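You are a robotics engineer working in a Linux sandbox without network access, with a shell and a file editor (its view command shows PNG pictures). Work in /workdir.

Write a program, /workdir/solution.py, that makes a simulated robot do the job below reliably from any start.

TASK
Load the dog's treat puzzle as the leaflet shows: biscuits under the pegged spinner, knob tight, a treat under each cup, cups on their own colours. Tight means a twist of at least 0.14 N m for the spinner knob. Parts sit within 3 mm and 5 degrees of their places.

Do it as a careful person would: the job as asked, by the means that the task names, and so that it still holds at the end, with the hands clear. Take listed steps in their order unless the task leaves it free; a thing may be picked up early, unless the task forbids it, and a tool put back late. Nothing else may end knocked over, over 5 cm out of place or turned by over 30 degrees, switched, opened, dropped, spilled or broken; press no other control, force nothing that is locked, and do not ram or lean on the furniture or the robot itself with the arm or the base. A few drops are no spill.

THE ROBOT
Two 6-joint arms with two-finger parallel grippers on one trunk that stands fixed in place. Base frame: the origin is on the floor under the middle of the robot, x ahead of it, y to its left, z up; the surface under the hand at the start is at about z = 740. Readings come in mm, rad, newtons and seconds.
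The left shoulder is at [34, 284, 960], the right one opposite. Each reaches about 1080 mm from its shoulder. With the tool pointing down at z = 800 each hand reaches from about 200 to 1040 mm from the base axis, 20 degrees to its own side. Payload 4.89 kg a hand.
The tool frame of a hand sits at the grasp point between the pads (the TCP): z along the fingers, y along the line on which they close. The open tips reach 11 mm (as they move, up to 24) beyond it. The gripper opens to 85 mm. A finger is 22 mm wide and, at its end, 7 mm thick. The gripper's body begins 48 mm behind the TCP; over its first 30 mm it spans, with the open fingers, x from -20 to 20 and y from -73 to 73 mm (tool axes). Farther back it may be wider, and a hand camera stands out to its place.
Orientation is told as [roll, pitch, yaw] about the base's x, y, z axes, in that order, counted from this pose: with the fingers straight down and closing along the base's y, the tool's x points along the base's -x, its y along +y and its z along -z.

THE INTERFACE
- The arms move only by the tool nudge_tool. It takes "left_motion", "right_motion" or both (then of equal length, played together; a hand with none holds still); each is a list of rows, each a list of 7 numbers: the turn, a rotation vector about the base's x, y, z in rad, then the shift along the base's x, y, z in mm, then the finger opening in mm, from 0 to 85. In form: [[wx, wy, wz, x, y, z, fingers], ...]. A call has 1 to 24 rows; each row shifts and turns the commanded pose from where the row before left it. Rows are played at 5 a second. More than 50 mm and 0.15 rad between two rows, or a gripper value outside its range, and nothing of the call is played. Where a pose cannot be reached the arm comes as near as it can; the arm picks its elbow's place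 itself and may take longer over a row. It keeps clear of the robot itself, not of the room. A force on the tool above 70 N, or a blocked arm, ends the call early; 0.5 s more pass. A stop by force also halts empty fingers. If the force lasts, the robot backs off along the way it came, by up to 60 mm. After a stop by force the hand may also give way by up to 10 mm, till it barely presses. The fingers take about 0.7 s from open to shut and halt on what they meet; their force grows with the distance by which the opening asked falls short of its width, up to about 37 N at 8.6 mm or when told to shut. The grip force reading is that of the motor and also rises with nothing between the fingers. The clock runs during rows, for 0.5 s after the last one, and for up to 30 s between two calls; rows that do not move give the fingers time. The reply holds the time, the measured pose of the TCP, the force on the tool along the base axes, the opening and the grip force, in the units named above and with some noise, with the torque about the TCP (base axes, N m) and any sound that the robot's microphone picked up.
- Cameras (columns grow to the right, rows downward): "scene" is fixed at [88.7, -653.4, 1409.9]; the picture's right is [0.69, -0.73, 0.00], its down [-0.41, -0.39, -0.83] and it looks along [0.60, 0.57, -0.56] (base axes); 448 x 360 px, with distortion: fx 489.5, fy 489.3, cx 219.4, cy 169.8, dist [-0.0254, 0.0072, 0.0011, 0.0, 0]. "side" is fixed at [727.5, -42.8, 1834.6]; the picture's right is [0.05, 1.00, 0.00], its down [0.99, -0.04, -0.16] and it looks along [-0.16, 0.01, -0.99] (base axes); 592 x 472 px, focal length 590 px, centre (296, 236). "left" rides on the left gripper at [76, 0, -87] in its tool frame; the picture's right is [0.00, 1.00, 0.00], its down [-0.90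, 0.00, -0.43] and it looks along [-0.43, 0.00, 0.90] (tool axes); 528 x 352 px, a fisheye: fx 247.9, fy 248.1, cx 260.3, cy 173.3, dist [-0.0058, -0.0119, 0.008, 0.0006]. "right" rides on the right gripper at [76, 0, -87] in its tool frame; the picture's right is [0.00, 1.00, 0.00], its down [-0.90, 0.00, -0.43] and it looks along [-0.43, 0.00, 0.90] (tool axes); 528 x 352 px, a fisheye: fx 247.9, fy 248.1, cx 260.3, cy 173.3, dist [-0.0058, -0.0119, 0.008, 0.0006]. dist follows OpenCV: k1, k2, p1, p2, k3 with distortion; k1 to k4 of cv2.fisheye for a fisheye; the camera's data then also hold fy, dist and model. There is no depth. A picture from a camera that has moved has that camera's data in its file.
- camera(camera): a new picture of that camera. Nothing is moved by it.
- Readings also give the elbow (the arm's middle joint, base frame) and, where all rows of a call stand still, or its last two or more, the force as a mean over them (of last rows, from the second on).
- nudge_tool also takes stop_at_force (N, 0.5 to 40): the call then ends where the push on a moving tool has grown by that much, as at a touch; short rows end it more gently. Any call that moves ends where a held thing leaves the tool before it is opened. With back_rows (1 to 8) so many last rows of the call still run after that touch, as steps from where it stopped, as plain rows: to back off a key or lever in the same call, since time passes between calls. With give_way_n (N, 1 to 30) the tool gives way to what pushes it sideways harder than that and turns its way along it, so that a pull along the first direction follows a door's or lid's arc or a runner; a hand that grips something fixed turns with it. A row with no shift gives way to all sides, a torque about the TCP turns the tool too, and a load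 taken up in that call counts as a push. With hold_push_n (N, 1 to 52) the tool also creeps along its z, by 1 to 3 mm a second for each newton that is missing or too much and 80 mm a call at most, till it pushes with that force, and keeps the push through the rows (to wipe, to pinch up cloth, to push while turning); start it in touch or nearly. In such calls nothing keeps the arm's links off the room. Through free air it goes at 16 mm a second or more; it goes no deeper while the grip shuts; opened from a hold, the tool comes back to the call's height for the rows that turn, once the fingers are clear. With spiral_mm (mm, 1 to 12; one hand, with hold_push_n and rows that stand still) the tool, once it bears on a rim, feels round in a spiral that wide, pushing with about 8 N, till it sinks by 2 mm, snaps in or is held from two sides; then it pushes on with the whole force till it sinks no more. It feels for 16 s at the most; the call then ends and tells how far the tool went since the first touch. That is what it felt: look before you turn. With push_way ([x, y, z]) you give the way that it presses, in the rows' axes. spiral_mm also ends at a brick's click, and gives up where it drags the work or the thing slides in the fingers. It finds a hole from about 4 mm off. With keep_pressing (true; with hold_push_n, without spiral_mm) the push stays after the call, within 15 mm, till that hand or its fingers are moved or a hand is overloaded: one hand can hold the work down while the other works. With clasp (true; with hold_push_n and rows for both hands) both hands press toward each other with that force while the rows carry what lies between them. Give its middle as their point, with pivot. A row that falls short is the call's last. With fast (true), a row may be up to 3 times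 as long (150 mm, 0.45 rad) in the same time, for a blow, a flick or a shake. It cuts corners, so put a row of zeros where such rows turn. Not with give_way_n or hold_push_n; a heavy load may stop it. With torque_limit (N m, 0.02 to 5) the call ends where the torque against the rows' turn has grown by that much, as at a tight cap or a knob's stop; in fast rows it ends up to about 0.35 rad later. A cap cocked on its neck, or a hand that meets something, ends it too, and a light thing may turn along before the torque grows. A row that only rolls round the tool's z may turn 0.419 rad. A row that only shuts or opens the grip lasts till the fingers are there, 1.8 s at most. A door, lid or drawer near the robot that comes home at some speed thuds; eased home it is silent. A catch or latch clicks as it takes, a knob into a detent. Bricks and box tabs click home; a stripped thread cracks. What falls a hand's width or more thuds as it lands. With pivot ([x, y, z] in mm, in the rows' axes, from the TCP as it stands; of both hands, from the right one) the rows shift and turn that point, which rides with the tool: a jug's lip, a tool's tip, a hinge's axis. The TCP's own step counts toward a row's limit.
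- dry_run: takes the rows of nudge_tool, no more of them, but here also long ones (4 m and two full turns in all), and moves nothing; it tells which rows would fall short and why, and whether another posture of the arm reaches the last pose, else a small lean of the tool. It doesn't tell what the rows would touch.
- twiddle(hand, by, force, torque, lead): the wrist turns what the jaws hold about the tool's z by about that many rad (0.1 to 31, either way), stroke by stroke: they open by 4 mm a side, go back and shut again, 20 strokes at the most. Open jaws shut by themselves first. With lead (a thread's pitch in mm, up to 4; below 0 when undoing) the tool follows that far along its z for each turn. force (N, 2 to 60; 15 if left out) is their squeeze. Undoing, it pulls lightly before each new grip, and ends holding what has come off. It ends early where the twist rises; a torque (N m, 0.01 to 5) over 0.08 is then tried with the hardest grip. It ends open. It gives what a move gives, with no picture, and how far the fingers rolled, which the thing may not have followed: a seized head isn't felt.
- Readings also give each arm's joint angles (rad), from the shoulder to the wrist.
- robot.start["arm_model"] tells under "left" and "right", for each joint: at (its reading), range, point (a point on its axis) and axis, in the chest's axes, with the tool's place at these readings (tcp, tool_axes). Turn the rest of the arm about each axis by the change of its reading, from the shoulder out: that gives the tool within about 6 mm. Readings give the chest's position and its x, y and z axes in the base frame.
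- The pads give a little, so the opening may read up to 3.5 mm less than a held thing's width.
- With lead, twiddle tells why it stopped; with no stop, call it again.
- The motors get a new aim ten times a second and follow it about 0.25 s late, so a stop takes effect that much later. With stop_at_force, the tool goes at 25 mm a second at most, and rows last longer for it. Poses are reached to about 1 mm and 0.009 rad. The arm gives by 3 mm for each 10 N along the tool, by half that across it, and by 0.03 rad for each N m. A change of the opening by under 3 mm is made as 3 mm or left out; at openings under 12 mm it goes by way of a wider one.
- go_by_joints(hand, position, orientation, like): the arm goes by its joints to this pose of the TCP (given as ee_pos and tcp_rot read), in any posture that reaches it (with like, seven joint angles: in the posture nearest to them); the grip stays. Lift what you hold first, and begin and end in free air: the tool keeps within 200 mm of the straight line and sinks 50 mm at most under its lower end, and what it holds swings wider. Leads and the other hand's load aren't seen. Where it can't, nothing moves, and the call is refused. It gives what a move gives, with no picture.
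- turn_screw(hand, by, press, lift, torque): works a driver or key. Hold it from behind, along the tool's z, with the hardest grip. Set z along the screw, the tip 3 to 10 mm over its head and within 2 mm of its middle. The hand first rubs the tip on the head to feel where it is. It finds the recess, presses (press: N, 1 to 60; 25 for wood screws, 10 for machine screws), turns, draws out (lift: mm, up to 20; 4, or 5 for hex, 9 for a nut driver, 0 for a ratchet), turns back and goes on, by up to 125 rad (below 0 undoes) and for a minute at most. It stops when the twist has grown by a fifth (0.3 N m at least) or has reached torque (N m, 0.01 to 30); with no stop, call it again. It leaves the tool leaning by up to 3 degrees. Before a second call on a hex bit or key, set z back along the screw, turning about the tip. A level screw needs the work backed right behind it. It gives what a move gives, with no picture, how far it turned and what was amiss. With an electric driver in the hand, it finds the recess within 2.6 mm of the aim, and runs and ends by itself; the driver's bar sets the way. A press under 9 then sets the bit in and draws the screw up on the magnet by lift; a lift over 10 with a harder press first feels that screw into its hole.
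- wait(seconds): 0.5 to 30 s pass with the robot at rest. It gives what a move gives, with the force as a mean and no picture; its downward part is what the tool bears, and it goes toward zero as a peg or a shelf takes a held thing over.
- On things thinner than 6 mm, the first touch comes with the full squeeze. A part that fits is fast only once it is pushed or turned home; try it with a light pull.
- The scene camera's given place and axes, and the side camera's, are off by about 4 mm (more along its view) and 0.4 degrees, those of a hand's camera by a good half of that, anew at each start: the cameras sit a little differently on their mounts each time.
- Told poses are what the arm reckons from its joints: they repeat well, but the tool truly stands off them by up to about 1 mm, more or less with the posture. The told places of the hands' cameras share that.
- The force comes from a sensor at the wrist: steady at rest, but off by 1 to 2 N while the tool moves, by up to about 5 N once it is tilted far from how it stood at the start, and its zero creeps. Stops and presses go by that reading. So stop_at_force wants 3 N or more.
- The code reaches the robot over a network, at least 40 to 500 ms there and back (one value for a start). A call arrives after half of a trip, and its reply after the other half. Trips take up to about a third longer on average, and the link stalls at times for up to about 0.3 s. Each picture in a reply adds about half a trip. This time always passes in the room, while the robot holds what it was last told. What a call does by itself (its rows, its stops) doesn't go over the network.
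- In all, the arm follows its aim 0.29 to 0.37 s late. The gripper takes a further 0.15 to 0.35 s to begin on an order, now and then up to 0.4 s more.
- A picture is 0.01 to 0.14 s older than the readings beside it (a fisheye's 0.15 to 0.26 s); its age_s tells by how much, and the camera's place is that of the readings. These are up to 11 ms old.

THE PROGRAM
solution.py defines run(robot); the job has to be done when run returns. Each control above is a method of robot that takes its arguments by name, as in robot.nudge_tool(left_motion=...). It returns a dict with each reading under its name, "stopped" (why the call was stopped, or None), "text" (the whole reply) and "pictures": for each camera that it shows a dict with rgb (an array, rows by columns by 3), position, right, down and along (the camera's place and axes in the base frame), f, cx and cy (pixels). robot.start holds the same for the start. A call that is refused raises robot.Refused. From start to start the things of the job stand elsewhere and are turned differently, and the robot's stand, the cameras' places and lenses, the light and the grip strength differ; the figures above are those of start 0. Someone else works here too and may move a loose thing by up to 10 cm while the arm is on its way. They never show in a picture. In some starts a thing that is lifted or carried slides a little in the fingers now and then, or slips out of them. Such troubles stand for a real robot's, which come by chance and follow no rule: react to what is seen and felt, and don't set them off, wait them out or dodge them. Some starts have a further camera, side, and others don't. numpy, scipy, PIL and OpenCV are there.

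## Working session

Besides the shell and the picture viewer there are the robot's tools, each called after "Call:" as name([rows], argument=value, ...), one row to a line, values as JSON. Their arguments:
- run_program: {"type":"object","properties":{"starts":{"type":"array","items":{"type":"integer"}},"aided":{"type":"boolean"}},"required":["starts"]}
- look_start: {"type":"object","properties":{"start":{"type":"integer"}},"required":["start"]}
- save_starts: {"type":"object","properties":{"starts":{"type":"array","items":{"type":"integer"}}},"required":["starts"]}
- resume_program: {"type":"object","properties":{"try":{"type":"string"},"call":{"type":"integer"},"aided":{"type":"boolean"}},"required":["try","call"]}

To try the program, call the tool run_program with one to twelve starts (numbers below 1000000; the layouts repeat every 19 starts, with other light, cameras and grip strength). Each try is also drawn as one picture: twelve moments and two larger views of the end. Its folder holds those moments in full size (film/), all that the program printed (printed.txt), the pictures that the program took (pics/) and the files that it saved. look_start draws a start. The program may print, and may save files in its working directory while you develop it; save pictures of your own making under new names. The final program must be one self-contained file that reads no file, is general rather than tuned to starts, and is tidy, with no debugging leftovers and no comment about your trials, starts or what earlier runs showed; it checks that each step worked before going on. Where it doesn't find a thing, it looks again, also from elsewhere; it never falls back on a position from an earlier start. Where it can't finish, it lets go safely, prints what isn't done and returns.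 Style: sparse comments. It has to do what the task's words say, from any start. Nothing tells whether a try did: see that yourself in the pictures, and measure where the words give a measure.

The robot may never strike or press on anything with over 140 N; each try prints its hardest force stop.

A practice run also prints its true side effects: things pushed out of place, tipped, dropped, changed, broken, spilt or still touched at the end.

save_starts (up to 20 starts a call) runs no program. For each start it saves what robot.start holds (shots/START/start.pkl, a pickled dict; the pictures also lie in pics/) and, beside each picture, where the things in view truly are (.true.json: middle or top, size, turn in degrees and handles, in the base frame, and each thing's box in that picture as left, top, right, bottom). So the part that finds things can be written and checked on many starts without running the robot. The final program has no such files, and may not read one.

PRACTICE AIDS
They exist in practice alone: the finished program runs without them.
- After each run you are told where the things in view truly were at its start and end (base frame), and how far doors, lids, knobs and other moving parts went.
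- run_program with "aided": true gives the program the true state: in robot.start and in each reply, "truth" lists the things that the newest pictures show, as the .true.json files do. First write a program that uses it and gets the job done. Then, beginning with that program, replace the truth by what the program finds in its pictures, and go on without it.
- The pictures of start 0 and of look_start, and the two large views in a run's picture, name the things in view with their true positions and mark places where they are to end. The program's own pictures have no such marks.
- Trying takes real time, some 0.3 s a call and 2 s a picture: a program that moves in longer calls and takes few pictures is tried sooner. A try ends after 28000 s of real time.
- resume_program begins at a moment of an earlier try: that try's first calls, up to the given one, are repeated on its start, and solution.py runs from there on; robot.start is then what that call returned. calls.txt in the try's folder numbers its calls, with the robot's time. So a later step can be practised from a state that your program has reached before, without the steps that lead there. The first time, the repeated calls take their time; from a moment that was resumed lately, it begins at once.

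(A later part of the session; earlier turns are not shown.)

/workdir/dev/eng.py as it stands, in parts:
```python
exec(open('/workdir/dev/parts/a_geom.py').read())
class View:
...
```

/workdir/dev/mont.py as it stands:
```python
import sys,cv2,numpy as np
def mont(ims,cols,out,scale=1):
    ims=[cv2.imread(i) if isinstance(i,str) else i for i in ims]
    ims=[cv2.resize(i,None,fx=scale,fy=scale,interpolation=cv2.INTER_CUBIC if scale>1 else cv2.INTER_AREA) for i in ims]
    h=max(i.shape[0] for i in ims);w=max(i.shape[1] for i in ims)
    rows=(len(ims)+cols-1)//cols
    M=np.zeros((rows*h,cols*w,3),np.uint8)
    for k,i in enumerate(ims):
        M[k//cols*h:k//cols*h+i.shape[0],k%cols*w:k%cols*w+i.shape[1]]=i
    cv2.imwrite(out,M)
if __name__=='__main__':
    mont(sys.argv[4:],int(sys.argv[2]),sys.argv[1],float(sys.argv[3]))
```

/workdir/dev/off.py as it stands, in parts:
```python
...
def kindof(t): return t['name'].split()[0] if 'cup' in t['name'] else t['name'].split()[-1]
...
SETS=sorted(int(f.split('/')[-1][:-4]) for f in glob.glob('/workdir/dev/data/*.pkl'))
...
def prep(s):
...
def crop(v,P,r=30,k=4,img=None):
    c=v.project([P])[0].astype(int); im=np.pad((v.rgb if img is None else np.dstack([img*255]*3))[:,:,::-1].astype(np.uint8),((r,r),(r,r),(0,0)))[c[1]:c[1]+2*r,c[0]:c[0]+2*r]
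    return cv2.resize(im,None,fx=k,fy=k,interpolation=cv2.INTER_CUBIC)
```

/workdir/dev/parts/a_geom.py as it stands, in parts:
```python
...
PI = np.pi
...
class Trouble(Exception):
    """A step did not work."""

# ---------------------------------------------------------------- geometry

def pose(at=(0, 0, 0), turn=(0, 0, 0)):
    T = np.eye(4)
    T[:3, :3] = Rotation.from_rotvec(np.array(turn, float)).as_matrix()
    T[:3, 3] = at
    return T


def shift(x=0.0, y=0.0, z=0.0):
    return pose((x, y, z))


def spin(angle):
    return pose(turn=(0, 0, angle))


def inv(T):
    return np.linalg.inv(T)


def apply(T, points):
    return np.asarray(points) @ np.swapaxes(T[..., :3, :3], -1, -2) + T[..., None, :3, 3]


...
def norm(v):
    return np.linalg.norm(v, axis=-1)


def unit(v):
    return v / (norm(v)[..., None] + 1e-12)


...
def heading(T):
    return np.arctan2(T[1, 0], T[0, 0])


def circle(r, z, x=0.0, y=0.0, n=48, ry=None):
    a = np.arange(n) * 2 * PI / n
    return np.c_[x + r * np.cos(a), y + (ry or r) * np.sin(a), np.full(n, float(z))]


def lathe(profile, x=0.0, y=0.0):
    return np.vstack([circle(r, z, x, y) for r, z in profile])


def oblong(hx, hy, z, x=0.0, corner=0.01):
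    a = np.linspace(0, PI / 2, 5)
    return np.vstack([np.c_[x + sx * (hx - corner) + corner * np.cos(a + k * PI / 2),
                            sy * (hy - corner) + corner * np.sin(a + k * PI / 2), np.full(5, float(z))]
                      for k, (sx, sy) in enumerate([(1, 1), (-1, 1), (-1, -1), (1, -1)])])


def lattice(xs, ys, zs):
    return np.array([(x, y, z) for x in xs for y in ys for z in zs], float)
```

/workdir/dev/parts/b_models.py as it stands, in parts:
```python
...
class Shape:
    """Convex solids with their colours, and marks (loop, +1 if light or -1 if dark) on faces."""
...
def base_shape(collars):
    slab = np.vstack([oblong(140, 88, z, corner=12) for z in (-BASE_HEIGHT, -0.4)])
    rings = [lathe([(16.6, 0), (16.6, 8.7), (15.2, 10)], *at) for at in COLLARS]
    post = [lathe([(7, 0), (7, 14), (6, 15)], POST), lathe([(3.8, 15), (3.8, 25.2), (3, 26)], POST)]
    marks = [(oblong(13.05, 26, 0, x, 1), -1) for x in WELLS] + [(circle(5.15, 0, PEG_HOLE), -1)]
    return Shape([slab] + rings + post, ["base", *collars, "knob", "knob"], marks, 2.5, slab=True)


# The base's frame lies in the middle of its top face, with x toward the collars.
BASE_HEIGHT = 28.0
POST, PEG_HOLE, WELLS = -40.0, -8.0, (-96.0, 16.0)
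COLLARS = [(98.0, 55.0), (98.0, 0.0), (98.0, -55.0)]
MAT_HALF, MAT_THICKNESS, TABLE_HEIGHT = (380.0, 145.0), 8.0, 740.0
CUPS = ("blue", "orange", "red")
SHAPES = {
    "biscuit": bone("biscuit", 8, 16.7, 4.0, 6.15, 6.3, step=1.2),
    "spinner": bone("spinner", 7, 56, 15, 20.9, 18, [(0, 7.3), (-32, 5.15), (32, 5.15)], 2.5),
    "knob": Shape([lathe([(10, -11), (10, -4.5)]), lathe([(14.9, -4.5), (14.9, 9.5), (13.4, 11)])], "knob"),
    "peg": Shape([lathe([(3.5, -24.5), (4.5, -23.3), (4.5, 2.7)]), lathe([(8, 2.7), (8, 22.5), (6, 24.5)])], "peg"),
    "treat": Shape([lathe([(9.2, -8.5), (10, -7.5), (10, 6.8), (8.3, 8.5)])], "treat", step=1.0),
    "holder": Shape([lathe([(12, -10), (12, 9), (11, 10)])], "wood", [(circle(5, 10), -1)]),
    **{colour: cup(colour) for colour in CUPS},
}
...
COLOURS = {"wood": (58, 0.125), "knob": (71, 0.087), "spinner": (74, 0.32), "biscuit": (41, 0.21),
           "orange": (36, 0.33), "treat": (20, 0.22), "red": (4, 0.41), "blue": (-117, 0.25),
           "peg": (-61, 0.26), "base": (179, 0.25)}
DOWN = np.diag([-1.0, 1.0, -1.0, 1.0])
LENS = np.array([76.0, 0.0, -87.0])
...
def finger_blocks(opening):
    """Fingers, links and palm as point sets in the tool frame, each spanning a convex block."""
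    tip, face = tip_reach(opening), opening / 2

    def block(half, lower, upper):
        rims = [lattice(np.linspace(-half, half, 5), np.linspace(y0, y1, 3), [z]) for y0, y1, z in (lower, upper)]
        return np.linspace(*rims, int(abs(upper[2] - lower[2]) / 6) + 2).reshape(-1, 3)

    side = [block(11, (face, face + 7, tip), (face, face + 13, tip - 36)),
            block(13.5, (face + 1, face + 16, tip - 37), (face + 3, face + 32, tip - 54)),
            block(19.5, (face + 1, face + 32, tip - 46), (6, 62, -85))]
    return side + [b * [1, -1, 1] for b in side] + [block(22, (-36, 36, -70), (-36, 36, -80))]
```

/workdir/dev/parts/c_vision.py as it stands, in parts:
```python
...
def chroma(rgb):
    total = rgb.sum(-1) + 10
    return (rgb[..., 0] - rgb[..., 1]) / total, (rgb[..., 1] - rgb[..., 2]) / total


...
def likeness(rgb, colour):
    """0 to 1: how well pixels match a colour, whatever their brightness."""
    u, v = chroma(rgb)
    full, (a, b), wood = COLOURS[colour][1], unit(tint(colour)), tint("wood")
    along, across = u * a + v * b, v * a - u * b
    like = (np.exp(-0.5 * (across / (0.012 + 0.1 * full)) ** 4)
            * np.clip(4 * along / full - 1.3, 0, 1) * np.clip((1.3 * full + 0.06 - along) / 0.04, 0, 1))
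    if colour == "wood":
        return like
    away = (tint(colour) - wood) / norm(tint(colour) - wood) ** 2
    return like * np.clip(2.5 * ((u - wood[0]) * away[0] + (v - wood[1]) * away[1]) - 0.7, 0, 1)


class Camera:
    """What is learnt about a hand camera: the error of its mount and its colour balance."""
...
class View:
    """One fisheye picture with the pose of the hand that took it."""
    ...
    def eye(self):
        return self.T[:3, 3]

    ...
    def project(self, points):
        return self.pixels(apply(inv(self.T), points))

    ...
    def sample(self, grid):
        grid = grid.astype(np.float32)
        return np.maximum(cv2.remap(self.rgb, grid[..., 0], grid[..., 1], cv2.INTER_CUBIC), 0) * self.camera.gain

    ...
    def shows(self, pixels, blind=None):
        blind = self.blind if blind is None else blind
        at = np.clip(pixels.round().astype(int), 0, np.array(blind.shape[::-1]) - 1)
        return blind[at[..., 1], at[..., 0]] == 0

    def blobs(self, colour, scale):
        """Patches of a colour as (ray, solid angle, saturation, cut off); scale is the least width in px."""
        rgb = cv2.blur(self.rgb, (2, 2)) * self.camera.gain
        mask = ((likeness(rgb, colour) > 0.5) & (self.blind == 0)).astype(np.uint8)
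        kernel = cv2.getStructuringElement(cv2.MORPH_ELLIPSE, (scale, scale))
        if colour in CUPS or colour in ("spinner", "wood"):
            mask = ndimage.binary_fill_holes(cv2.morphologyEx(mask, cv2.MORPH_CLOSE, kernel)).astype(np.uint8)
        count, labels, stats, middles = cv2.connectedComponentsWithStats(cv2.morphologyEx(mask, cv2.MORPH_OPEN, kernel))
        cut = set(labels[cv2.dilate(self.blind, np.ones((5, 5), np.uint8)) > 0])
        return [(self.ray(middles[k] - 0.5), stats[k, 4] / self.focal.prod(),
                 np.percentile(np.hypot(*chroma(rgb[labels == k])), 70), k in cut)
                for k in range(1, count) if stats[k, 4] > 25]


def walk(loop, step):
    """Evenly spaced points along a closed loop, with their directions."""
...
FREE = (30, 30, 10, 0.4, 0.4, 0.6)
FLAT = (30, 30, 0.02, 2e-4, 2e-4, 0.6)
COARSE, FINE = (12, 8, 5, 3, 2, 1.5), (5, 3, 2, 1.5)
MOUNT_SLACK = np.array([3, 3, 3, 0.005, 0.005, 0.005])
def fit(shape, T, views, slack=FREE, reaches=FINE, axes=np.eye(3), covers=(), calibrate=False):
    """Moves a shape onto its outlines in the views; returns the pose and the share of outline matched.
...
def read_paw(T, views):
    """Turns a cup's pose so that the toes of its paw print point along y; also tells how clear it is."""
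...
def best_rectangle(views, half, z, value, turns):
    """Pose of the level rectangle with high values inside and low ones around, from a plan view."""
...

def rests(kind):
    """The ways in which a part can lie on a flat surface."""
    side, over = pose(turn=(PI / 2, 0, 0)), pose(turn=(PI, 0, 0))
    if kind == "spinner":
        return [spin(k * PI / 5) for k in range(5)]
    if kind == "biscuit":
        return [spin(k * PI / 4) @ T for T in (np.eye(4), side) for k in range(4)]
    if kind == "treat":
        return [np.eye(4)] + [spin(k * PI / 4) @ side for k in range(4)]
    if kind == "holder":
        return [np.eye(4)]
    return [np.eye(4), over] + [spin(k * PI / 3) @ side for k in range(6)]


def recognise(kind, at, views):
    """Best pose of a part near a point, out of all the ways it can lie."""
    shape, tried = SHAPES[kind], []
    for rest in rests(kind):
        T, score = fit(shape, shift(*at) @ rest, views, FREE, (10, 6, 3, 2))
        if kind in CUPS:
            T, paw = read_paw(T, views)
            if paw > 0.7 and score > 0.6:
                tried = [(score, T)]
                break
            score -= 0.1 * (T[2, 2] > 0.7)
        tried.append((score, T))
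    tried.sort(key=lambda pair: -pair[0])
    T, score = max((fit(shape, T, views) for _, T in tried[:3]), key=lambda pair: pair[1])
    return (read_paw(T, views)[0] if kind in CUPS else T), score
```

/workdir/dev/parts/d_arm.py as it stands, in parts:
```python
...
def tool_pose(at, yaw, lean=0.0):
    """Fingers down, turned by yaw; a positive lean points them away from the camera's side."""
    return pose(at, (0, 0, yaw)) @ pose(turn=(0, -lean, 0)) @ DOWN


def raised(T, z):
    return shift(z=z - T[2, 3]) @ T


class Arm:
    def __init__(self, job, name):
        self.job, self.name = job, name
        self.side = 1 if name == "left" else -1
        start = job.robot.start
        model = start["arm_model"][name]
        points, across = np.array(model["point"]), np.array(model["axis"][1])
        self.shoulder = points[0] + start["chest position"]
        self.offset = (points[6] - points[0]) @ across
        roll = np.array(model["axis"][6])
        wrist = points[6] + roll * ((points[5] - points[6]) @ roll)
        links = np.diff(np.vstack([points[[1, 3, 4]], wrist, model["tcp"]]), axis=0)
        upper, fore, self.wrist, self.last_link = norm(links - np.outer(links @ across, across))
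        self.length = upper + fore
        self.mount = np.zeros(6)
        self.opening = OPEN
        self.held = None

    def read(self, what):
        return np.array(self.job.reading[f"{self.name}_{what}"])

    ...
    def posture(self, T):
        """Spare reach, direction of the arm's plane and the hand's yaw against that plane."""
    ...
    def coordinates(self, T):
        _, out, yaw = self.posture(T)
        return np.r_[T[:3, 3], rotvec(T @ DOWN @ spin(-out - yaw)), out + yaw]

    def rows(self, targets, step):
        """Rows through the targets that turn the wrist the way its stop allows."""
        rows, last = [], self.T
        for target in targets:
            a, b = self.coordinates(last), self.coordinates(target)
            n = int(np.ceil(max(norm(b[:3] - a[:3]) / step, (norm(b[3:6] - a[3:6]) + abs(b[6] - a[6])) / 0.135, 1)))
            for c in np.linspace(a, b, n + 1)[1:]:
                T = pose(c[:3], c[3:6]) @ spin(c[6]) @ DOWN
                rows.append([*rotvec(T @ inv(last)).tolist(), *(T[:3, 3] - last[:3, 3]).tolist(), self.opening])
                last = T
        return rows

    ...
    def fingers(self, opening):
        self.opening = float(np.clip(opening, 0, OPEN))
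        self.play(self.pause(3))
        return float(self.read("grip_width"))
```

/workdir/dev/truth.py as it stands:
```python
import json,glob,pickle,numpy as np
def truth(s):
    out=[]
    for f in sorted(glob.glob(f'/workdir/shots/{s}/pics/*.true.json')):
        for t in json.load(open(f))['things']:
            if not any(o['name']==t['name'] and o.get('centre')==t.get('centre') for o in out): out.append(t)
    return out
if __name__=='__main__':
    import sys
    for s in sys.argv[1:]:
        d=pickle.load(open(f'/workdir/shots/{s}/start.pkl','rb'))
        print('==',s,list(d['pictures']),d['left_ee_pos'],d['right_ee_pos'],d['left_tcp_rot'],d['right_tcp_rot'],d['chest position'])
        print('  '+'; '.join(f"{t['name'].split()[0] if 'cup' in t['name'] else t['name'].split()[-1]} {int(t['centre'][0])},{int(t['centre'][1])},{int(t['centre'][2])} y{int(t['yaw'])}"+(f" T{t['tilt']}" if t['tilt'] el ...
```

View /workdir/v/a.png

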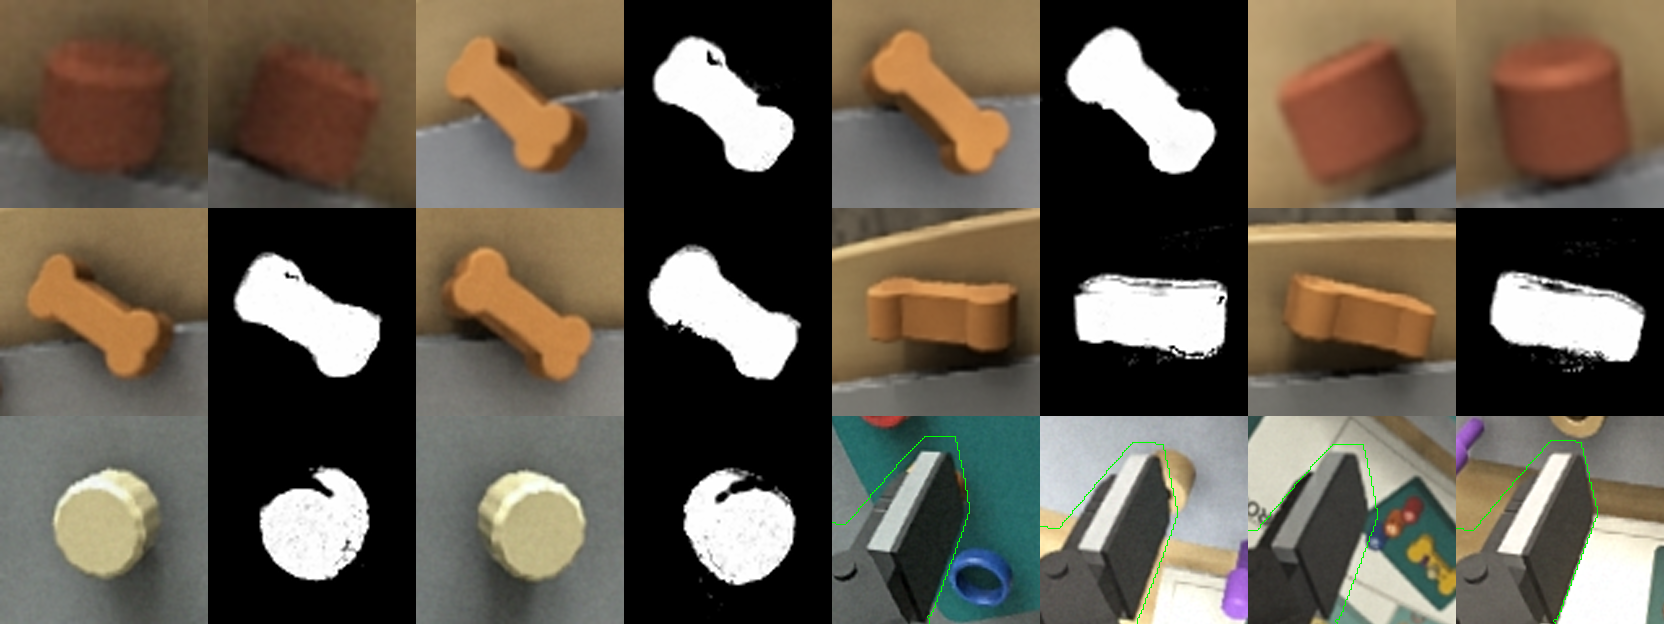

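```bash
cd /workdir && python3 - <<'E'
p='dev/parts/b_models.py'; s=open(p).read()
s=s.replace('lathe([(9.2, -8.5), (10, -7.5), (10, 6.8), (8.3, 8.5)])','lathe([(8.1, -8.5), (10, -6.6), (10, 6.6), (8.1, 8.5)])')
s=s.replace('''(14.9, 9.5), (13.4, 11)])], "knob"),''','''(14.9, 9.5), (13.4, 11)])], "knob",
                  [(circle(4.5, -11), -1)]),''')
s=s.replace('''    **{colour: cup''','''    "mat": Shape([np.vstack([oblong(*MAT_HALF, z, corner=12) for z in (-MAT_THICKNESS, 0)])], "grey", step=8),
    **{colour: cup''')
s=s.replace('''CUPS = ("blue", "orange", "red")
''','''HOLDER = (180.0, 100.0, 10.0)
CUPS = ("blue", "orange", "red")
COUNTS = {"biscuit": 2, "spinner": 1, "knob": 1, "peg": 1, "treat": 3, "blue": 1, "orange": 1, "red": 1}
''')
s=s.replace('''# The base's frame lies in the middle of its top face, with x toward the collars.''','''# The frames of base and mat lie in the middle of their top faces; the base's x points to the collars.''')
s=s.replace("block(11, (face, face + 7, tip), (face, face + 13, tip - 36))","block(11, (face, face + 7, tip), (face, face + 15, tip - 36))")
open(p,'w').write(s)

p='dev/parts/c_vision.py'; s=open(p).read()
s=s.replace('''    u, v = chroma(rgb)
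    full,''','''    u, v = chroma(rgb)
    if colour == "grey":
        return np.clip((0.08 - np.hypot(u, v)) / 0.04, 0, 1)
    full,''')
s=s.replace('''if colour in CUPS or colour in ("spinner", "wood"):''','''if colour in CUPS or colour in ("spinner", "knob"):''')
a=s.index('def rests(')
s=s[:a]+'''def rests(kind):
    """The ways in which a part can lie on a flat surface."""
    side, over = pose(turn=(PI / 2, 0, 0)), pose(turn=(PI, 0, 0))
    if kind == "spinner":
        return [spin(k * PI / 5) for k in range(5)]
    if kind == "biscuit":
        return [spin(k * PI / 4) @ T for T in (np.eye(4), side) for k in range(4)]
    if kind == "treat":
        return [np.eye(4)] + [spin(k * PI / 4) @ side for k in range(4)]
    return [np.eye(4), over] + [spin(k * PI / 3) @ side for k in range(6)]


def recognise(kind, at, views, floor):
    """Best pose of a part near a point, out of all the ways it can lie; floor gives surface heights."""
    shape = SHAPES[kind]

    def judged(T, score):
        points = apply(T, shape.points)
        sunk = np.percentile(floor(points) - points[:, 2], 98)
        doubt = 0.03 * np.clip(abs(sunk) - 2, 0, 5) + 0.04 * (abs(T[2, 2]) < 0.7)
        if kind in CUPS:
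            T, paw = read_paw(T, views)
            doubt += 0.15 * (paw < 0.7) + 0.1 * (paw < 0.7 and T[2, 2] > 0.7)
        elif kind in ("knob", "peg"):
            doubt += 0.06 * (T[2, 2] < -0.7)
        return T, score - doubt

    tried = []
    for rest in rests(kind):
        tried.append(judged(*fit(shape, shift(*at) @ rest, views, FREE, (10, 6, 3, 2))))
        if tried[-1][1] > 0.8 and kind != "treat":
            break
    tried.sort(key=lambda pair: -pair[1])
    T, score = max((judged(*fit(shape, T, views)) for T, _ in tried[:3]), key=lambda pair: pair[1])
    if kind in ("biscuit", "spinner", "treat") and T[2, 2] < 0:
        T = T @ pose(turn=(PI, 0, 0))
    return T, score


'''
open(p,'w').write(s)

p='dev/parts/d_arm.py'; s=open(p).read()
s=s.replace("        self.mount = np.zeros(6)\n","        self.camera = Camera()\n        self.lift = 0.0\n")
s=s.replace('''    def rows(self, targets, step):
        """Rows through the targets that turn the wrist the way its stop allows."""
        rows, last = [], self.T
        for target in targets:
            a, b = self.coordinates(last), self.coordinates(target)
            n = int(np.ceil(max(norm(b[:3] - a[:3]) / step, (norm(b[3:6] - a[3:6]) + abs(b[6] - a[6])) / 0.135, 1)))
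            for c in np.linspace(a, b, n + 1)[1:]:
                T = pose(c[:3], c[3:6]) @ spin(c[6]) @ DOWN
''','''    def between(self, start, end, step):
        """Poses on the way from start to end, with the wrist turning the way its stop allows."""
        a, b = self.coordinates(start), self.coordinates(end)
        n = int(np.ceil(max(norm(b[:3] - a[:3]) / step, (norm(b[3:6] - a[3:6]) + abs(b[6] - a[6])) / 0.135, 1)))
        return [pose(c[:3], c[3:6]) @ spin(c[6]) @ DOWN for c in np.linspace(a, b, n + 1)[1:]]

    def within_reach(self, T):
        for _ in range(4):
            spare, out, _ = self.posture(T)
            T = shift(np.cos(out) * min(spare - 6, 0), np.sin(out) * min(spare - 6, 0)) @ T
        return T

    def rows(self, targets, step):
        rows, last = [], self.T
        for target in targets:
            for T in self.between(last, target, step):
''')
s=s.replace('''        return float(self.read("grip_width"))
''','''        return float(self.read("grip_width"))

    def look(self):
        picture = self.job.robot.camera(camera=self.name)["pictures"][self.name]
        return View(picture, self.camera, self.T, float(self.read("grip_width")))

    def view_pose(self, point, yaw, lean, distance, ahead=0.25, side=0.0):
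        """Tool pose from which the camera sees the point, clear of the fingers."""
        T = tool_pose((0, 0, 0), self.posture(tool_pose(point, 0))[1] + yaw, lean)
        T[:3, 3] = point - T[:3, :3] @ (LENS + distance * unit(np.array([-np.sin(ahead), side, np.cos(ahead)])))
        return T
''')
open(p,'w').write(s)
E
cat > dev/parts/e_world.py <<'E'
# ---------------------------------------------------------------- the scene

class Thing:
    def __init__(self, kind, T, score):
        self.kind, self.T, self.score = kind, T, score

    @property
    def at(self):
        return self.T[:3, 3]

    def solids(self):
        return [apply(self.T, solid) for solid in SHAPES[self.kind].solids]


class Slot:
    """A part's place on the base, and the thing that has been put there."""

    def __init__(self, kind, local):
        self.kind, self.local, self.thing = kind, local, None


class Ground:
    """Height map of everything on the table, with three widths of safety margin."""

    CELL, ORIGIN, SIZE = 1.5, np.array([200.0, -800.0]), (800, 1070)

    def __init__(self, table, solids):
        plan = np.full(self.SIZE, table, np.float32)
        for solid in sorted(solids, key=lambda s: s[:, 2].max()):
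            corners = np.round((solid[:, 1::-1] - self.ORIGIN[::-1]) / self.CELL).astype(np.int32)
            cv2.fillConvexPoly(plan, cv2.convexHull(corners), float(solid[:, 2].max()))
        self.maps = [plan] + [cv2.dilate(plan, cv2.getStructuringElement(cv2.MORPH_ELLIPSE, (n, n))) for n in (3, 7, 15)]

    def depth(self, points, margins=(1,)):
        """How far each set of points must rise to be above everything, for each margin."""
        cell = np.clip(np.round((points[..., :2] - self.ORIGIN) / self.CELL).astype(int), 0, np.array(self.SIZE) - 1)
        index = cell[..., 0] * self.SIZE[1] + cell[..., 1]
        return [(self.maps[m].ravel()[index] - points[..., 2]).max(-1) for m in margins]


class Scene:
    """Where the mat, the base and the parts were last seen."""

    def __init__(self):
        self.base = self.mat = self.holder = None
        self.base_shape = base_shape(CUPS)
        self.table = TABLE_HEIGHT
        self.things, self.slots = [], []

    def find_fixtures(self, views):
        """Finds the base and the mat, and balances the cameras' colours on the mat."""
        top = self.table + MAT_THICKNESS + BASE_HEIGHT
        base, score = best_rectangle(views, (140, 88), top, lambda c: likeness(c, "base"), np.arange(0, PI, 0.05))
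        if score < 0.3:
            raise Trouble("the puzzle base is not in view")
        around = apply(base, np.vstack([walk(oblong(140 + d, 88 + d, -BASE_HEIGHT), 8)[0] for d in (20, 35)]))
        for camera in {view.camera for view in views}:
            rgb = np.vstack([v.sample(v.project(around)[None])[0][v.shows(v.project(around))] for v in views if v.camera is camera])
            rgb = rgb[(np.hypot(*chroma(rgb)) < 0.08) & (rgb.min(1) > 30) & (rgb.max(1) < 245)]
            if len(rgb) > 30:
                camera.gain /= np.median(rgb / rgb.mean(1, keepdims=True), 0)
        self.base = max((fit(self.base_shape, base @ spin(a), views, UPRIGHT, COARSE) for a in (0, PI)), key=lambda p: p[1])[0]
        mat, _ = best_rectangle(views, MAT_HALF, self.base[2, 3] - BASE_HEIGHT, lambda c: 1 - likeness(c, "wood"), np.arange(-PI, 0, 0.02))
        self.mat = mat

    def refine_fixtures(self, views, top):
        self.table = top - BASE_HEIGHT - MAT_THICKNESS
        self.mat = fit(SHAPES["mat"], raised(self.mat, top - BASE_HEIGHT), views, FLAT, COARSE)[0]
        guesses = [self.mat @ spin(a) @ shift(*HOLDER) for a in (0, PI)]
        self.holder = Thing("holder", *max((fit(SHAPES["holder"], T, views, (3, 3) + FLAT[2:]) for T in guesses), key=lambda p: p[1]))

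    def lay_out_slots(self, views):
        """The leaflet's steps in order; each cup's place is the collar of its colour."""
        collars = []
        for at in COLLARS:
            ring = apply(self.base, circle(14.5, 9, *at))
            collars.append(max(CUPS, key=lambda c: sum((likeness(v.sample(v.project(ring)[None]), c) * v.shows(v.project(ring))).sum() for v in views)))
        if len(set(collars)) < len(CUPS):
            raise Trouble("the collars' colours are unclear")
        self.base_shape = base_shape(collars)
        self.slots = ([Slot("biscuit", shift(x, 0, -10) @ spin(PI / 2)) for x in WELLS]
                      + [Slot("spinner", shift(POST, 0, 7)), Slot("knob", shift(POST, 0, 26)), Slot("peg", shift(PEG_HOLE, 0, 11.3))]
                      + [Slot("treat", shift(*at, 8.5)) for at in COLLARS]
                      + [Slot(colour, shift(*at, 18)) for colour, at in zip(collars, COLLARS)])

    def placed(self):
        return [slot.thing for slot in self.slots if slot.thing]

    def move_base(self, T):
        for thing in self.placed():
            thing.T = T @ inv(self.base) @ thing.T
        self.base = T

    def refit_base(self, views, covers=()):
        """Corrects the base's pose from nearby views; false if it is not where it was."""
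        covers = [*covers, *(solid for thing in self.placed() for solid in thing.solids())]
        T, score = fit(self.base_shape, self.base, views, (30, 30, 0.5) + FLAT[3:], (8, 4, 2, 1.5), covers=covers)
        note("base", score, (inv(self.base) @ T)[:3, 3], np.degrees(heading(inv(self.base) @ T)))
        if score > 0.55:
            self.move_base(T)
        return score > 0.55

    def floor(self, points):
        """Height of the table, mat or base under points."""
        on_mat = (abs(apply(inv(self.mat), points)[..., :2]) < MAT_HALF).all(-1)
        on_base = (abs(apply(inv(self.base), points)[..., :2]) < (140, 88)).all(-1)
        return np.where(on_base, self.table + MAT_THICKNESS + BASE_HEIGHT, self.table + MAT_THICKNESS * on_mat)

    def ground(self, without=None):
        solids = [apply(self.mat, SHAPES["mat"].points)] + [apply(raised(self.base, self.table + MAT_THICKNESS + BASE_HEIGHT), s) for s in self.base_shape.solids]
        for thing in self.things + self.placed() + [self.holder]:
            if thing and thing is not without:
                solids += thing.solids()
        for back in range(0, 140, 3):
            solids.append(apply(self.mat, lattice([-290, 290], [LEAFLET_FOOT + back, LEAFLET_FOOT + 210], [2 * back - 5])))
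        return Ground(self.table, solids)

    def sightings(self, kind, view):
        """Rays of the patches in a view that could be a loose part of this kind, with their places."""
        least, most = SILHOUETTES[kind]
        found = []
        for ray, solid_angle, saturation, cut in view.blobs(kind, 3 if view.eye[2] - self.table > 300 else 5):
            if ray[2] > -0.45:
                continue
            at = view.eye + ray * (self.table + 20 - view.eye[2]) / ray[2]
            x, y, _ = apply(inv(self.mat), [at])[0]
            area = solid_angle * norm(at - view.eye) ** 2
            in_leaflet = abs(x) < 290 and y > LEAFLET_FOOT + 12
            if in_leaflet or abs(x) > MAT_HALF[0] + 250 or abs(y) > MAT_HALF[1] + 250:
                continue
            if least * (0.3 if cut else 0.5) < area < 1.6 * most and abs(saturation / COLOURS[kind][1] - 1) < 0.3:
                taken = [thing.at for thing in self.placed() if thing.kind == kind] + [self.holder.at]
                if kind == "knob":
                    taken.append(apply(self.base, [(POST, 0, 14)])[0])
                if kind in CUPS and area < 1.3 * least:
                    taken += list(apply(self.base, [(*collar, 5) for collar in COLLARS]))
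                if all(norm(np.cross(point - view.eye, ray)) > 9 for point in taken):
                    found.append((view, ray, at, cut))
        return found

    def candidates(self, kind, views):
        """Points where a loose part of this kind seems to be, each with the views that show it best."""
        left = sorted((s for view in views for s in self.sightings(kind, view)), key=lambda s: (s[3], norm(s[2] - s[0].eye)))
        reach = 40 if kind == "spinner" else 14
        while left:
            group, (view, ray, at, _) = [left[0]], left[0]
            line = view.eye + np.outer((self.table + np.arange(5, 70, 3) - view.eye[2]) / ray[2], ray)
            for other in views:
                gaps = [(norm(np.cross(line - other.eye, s[1])).min(), i) for i, s in enumerate(left) if s[0] is other]
                if other is not view and gaps and min(gaps)[0] < reach:
                    group.append(left[min(gaps)[1]])
            left = [s for s in left if not any(s is member for member in group)]
            across = [(np.eye(3) - np.outer(s[1], s[1])) * (0.1 if s[3] else 1) for s in group]
            at = np.linalg.solve(sum(across) + 0.005 * np.eye(3), sum(A @ s[0].eye for A, s in zip(across, group)) + 0.005 * at)
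            showing = sorted((v for v in views if v.shows(v.project(at + circle(6, 0, n=6))).all()), key=lambda v: norm(v.eye - at))
            if showing:
                yield at, showing[:3]

    def update(self, views, wanted=None):
        """Brings the list of loose parts up to date with what the views show."""
        for kind, count in COUNTS.items():
            known = [thing for thing in self.things if thing.kind == kind]
            count -= sum(thing.kind == kind for thing in self.placed())
            seen = []
            for at, showing in self.candidates(kind, views) if count else ():
                same = [thing for thing in known if norm(thing.at - at) < 9 and thing is not wanted]
                if same:
                    seen.append(same[0])
                else:
                    seen.append(Thing(kind, *recognise(kind, at, showing, self.floor)))
                    note("  seen", kind, seen[-1].at, seen[-1].T[2, 2], seen[-1].score)
            seen = sorted((thing for thing in seen if thing.score > 0.3), key=lambda thing: -thing.score)
            for thing in known:
                ring = thing.at + circle(25, 0, n=8)
                plain = sum(v.shows(v.project(ring)).all() and unit(v.eye - thing.at)[2] > 0.75 for v in views)
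                if thing is not wanted and plain < 2:
                    seen.append(thing)
            kept = []
            for thing in seen:
                if all(norm(thing.at - other.at) > 16 for other in kept):
                    kept.append(thing)
            self.things = [thing for thing in self.things if thing.kind != kind] + kept[:count + 1]

    def settle(self, thing):
        """Sets a part that stands flat on the mat or the table to that surface's known height."""
        points = apply(thing.T, SHAPES[thing.kind].points)
        floors = self.floor(points)
        floor = floors.max()
        if thing.T[2, 2] > np.cos(0.17 if np.ptp(floors) == 0 else 0.06) and abs(thing.at[2] + SHAPES[thing.kind].points[:, 2].min() - floor) < 3.5:
            thing.T = pose((*thing.at[:2], floor - SHAPES[thing.kind].points[:, 2].min()), (0, 0, heading(thing.T)))
            return True
        return False


E
python3 - <<'E'
p='/workdir/dev/parts/b_models.py'; s=open(p).read()
s=s.replace("HOLDER = (180.0, 100.0, 10.0)\n","HOLDER, LEAFLET_FOOT = (180.0, 100.0, 10.0), 163.0\n")
s=s.replace("PAW = [","""# Least and greatest area that a part shows, in square mm.
SILHOUETTES = {"biscuit": (650, 1150), "spinner": (6000, 9500), "knob": (560, 900), "peg": (200, 640),
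               "treat": (310, 450), **{colour: (1350, 2000) for colour in CUPS}}
PAW = [""")
open(p,'w').write(s)
p='/workdir/dev/parts/c_vision.py'; s=open(p).read()
s=s.replace("COARSE, FINE =","UPRIGHT = (30, 30, 20, 2e-4, 2e-4, 0.6)\nCOARSE, FINE =")
open(p,'w').write(s)
p='/workdir/dev/parts/a_geom.py'; s=open(p).read()
s=s.replace('''# ---------------------------------------------------------------- geometry
''','''def note(*items):
    print(*(np.round(i, 2) if isinstance(i, (float, np.floating, np.ndarray)) else i for i in items))


# ---------------------------------------------------------------- geometry
''')
open(p,'w').write(s)
E
cat > dev/t8.py <<'E'
from off import *
import off,sys
off.note=lambda *a:None
for s in SETS:
    log,cams,tr=prep(s); sv=[e['v'] for e in log if e['tag']=='survey']; t0=time.time()
    for c in cams.values(): c.gain[:]=1
    sc=Scene(); sc.find_fixtures(sv); sc.refine_fixtures(sv,776); sc.lay_out_slots(sv); sc.update(sv)
    print(s,'base',sc.base[:3,3],'mat',sc.mat[:2,3],round(np.degrees(heading(sc.mat)),1),'holder',(inv(sc.mat)@sc.holder.T)[:2,3],round(sc.holder.score,2),[x.kind for x in sc.slots[-3:]],round(time.time()-t0,1),'s')
    def cmp(things):
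        o=[]
        for th in things:
            t=min((t for t in tr if kindof(t)==th.kind),key=lambda t:norm(th.at-t['centre'])); d=norm(th.at-t['centre']); tl=np.degrees(np.arccos(th.T[2,2]))
            o.append(f"{th.kind[:4]} {th.score:.2f}"+(f" d{d:.0f}" if d>3.5 else '')+(f" t{tl:.0f}/{t['tilt']}" if abs(tl-t['tilt'])>7 else ''))
        return '; '.join(o)
    print('  ',len(sc.things),cmp(sc.things))
    P=[e for e in log if e['tag'][0]=='part']; got=[]; t0=time.time(); n=[]
    for a,b in zip(P[::2],P[1::2]):
        w=min(sc.things,key=lambda th:norm(th.at-a['tag'][2])); sc.update([a['v'],b['v']],w); got.append(min(sc.things,key=lambda th:norm(th.at-a['tag'][2]))); n.append(len(sc.things))
    print('  ',n,cmp(got),round(time.time()-t0,1),'s')
E
cd dev && python3 t8.py
```

```text
3 base [839.86   2.1  777.67] mat [830.2    1.78] -90.4 holder [188.49  95.1 ] 0.72 ['blue', 'orange', 'red'] 7.9 s
   13 bisc 0.86; bisc 0.78; bisc 0.49 d327 t71/0; spin 0.79; knob 0.86; knob 0.33 d308 t8/0; peg 0.82 d5; trea 0.86 t12/0; trea 0.84 t7/0; trea 0.81 t86/0; blue 0.77 t178/0; oran 0.79; red 0.85
   [13, 13, 13, 13, 14, 14, 14, 14, 14, 14, 14] bisc 0.76; bisc 0.76; spin 0.90; peg 0.93; knob 0.84; trea 0.89; red 0.80; trea 0.82; oran 0.76; trea 0.79; blue 0.83 9.8 s
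4 base [789.85   8.43 775.92] mat [779.17   8.26] -90.1 holder [189.84  95.53] 0.81 ['blue', 'orange', 'red'] 5.6 s
   12 bisc 0.90; bisc 0.87; bisc 0.36 d388 t82/0; spin 0.92; knob 0.90; peg 0.93; trea 0.95; trea 0.86; trea 0.77 t5/90; blue 0.87; oran 0.82; red 0.87
   [13, 13, 13, 13, 13, 13, 13, 13, 12, 12, 13] bisc 0.86; spin 0.87; knob 0.86; bisc 0.83; peg 0.93; trea 0.90; red 0.86; trea 0.79; oran 0.84; trea 0.96; blue 0.46 8.3 s
5 base [789.19  45.87 778.11] mat [779.82  45.98] -90.3 holder [188.61  94.69] 0.75 ['blue', 'orange', 'red'] 9.5 s
   13 bisc 0.81 t16/23; bisc 0.75 t13/0; bisc 0.40 d386 t16/23; spin 0.94; knob 0.65 d6 t16/0; knob 0.52 d167; peg 0.85 d4; trea 0.93; trea 0.84 d5; trea 0.73; blue 0.89; oran 0.65; red 0.87
   [13, 13, 13, 13, 13, 13, 13, 13, 12, 13, 15] bisc 0.83; bisc 0.81; spin 0.84; trea 0.79; knob 0.77; peg 0.94; trea 0.87; red 0.88; oran 0.66; trea 0.93; blue 0.77 13.0 s
8 base [792.36  -5.85 776.65] mat [829.86 -42.36] -90.2 holder [189.5  95.5] 0.72 ['blue', 'orange', 'red'] 7.1 s
   12 bisc 0.81; bisc 0.78 d5; bisc 0.32 d222 t78/0; spin 0.95; knob 0.92; peg 0.90 d5; trea 0.94; trea 0.89 d4 t12/0; trea 0.81; blue 0.94; oran 0.81; red 0.92
   [12, 12, 12, 13, 13, 13, 13, 13, 13, 13, 13] bisc 0.82; bisc 0.81; spin 0.93; knob 0.92; peg 0.93; trea 0.88; red 0.72; trea 0.91; oran 0.74; trea 0.85; blue 0.90 8.8 s
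9 base [795.9   24.63 777.75] mat [786.58  25.21] -89.1 holder [189.61  94.5 ] 0.73 ['blue', 'orange', 'red'] 6.7 s
   12 bisc 0.82 d4; bisc 0.78 t10/18; bisc 0.50 d503 t9/0; spin 0.92; knob 0.96; peg 0.79; trea 0.95; trea 0.93; trea 0.89; blue 0.83; oran 0.70; red 0.85
   [12, 12, 12, 12, 12, 12, 12, 13, 13, 12, 13] bisc 0.87; bisc 0.89; spin 0.90; blue 0.84; knob 0.93; peg 0.88; trea 0.86; red 0.92; trea 0.91; oran 0.81; trea 0.93 11.2 s
16 base [790.36  10.79 775.65] mat [779.58  10.77] -90.1 holder [189.81  95.67] 0.79 ['blue', 'orange', 'red'] 7.4 s
   13 bisc 0.75; bisc 0.66; bisc 0.51 d253 t14/0; spin 0.94; knob 0.84; knob 0.40 d791 t74/0; peg 0.88; trea 0.88; trea 0.88; trea 0.80; blue 0.92; oran 0.44 t178/0; red 0.74 d4
   [13, 13, 13, 13, 13, 13, 13, 14, 13, 14, 15] bisc 0.74; spin 0.91; knob 0.75; bisc 0.62; peg 0.90; trea 0.95; red 0.84; trea 0.91; oran 0.53; trea 0.87; blue 0.80 10.5 s
17 base [789.44 111.64 776.08] mat [778.94 111.06] -90.0 holder [189.53  95.09] 0.83 ['blue', 'orange', 'red'] 7.8 s
   12 bisc 0.77; bisc 0.61 d7; bisc 0.46 d343 t75/0; spin 0.86; knob 0.74 d4; peg 0.89; trea 0.92; trea 0.88; trea 0.83 d4 t13/0; blue 0.83; oran 0.62; red 0.87
   [12, 13, 13, 13, 12, 12, 12, 12, 12, 12, 12] bisc 0.79; bisc 0.78; spin 0.83; peg 0.91; oran 0.53; knob 0.74; trea 0.88; red 0.90; trea 0.94; trea 0.92; blue 0.83 10.3 s
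18 base [839.83 -39.93 776.99] mat [829.5  -40.32] -90.1 holder [189.31  95.69] 0.85 ['blue', 'orange', 'red'] 8.5 s
   12 bisc 0.78 t11/0; bisc 0.73; bisc 0.44 d156 t58/0; spin 0.95; knob 0.91; peg 0.73; trea 0.92; trea 0.75 t41/28; trea 0.62 t76/0; blue 0.89; oran 0.73; red 0.84
   [13, 13, 13, 13, 13, 13, 13, 13, 13, 13, 14] bisc 0.78; spin 0.90; knob 0.88; bisc 0.76 t9/0; peg 0.85; trea 0.81; red 0.86; trea 0.86; oran 0.68; trea 0.88; blue 0.89 9.9 s
```

```bash
cd /workdir && cat > dev/t7.py <<'E'
from off import *
import off; off.note=lambda *a:None
ims=[]
for s in (5,16,17,18):
    log,cams,tr=prep(s)
    for e in log:
        if e['tag'][0]=='part':
            t=[t for t in tr if t['centre']==e['tag'][2]][0]; k=kindof(t); v=e['v']
            if k=='orange' or (k=='knob' and s in(5,16)) or (k=='biscuit' and s==16 and t['tilt']==0) or (k=='blue' and s==5): ims+=[crop(v,t['centre'],50,2),crop(v,t['centre'],50,2,likeness(v.rgb*v.camera.gain,k))]
    sv=[e['v'] for e in log if e['tag']=='survey']; sc=Scene(); sc.find_fixtures(sv); sc.refine_fixtures(sv,776); sc.lay_out_slots(sv); sc.update(sv)
    for th in sc.things:
        t=min(tr,key=lambda t:norm(th.at-t['centre']))
        if kindof(t)!=th.kind: print(s,th.kind,th.at,round(th.score,2),t['name'],t['centre'],(inv(sc.base)@th.T)[:3,3])
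mont(ims,8,'/workdir/v/a.png')
E
cd dev && python3 t7.py
```

```text
5 biscuit [ 773.64 -153.96  759.53] 0.42 orange paw cup [778.0, -157.0, 766.0] [199.9  -14.75 -18.57]
5 knob [ 873.72 -142.96  756.36] 0.63 lock peg [917.0, -99.0, 772.0] [188.49  85.29 -21.74]
16 biscuit [ 821.13 -188.47  760.6 ] 0.53 orange paw cup [824.0, -190.0, 766.0] [199.2   31.16 -15.04]
17 biscuit [647.06  44.53 759.69] 0.53 orange paw cup [649.0, 41.0, 766.0] [  67.2  -142.34  -16.4 ]
18 biscuit [ 837.91 -136.99  781.07] 0.45 treat puzzle base [840.0, -40.0, 775.0] [97.06 -1.79  4.09]
```

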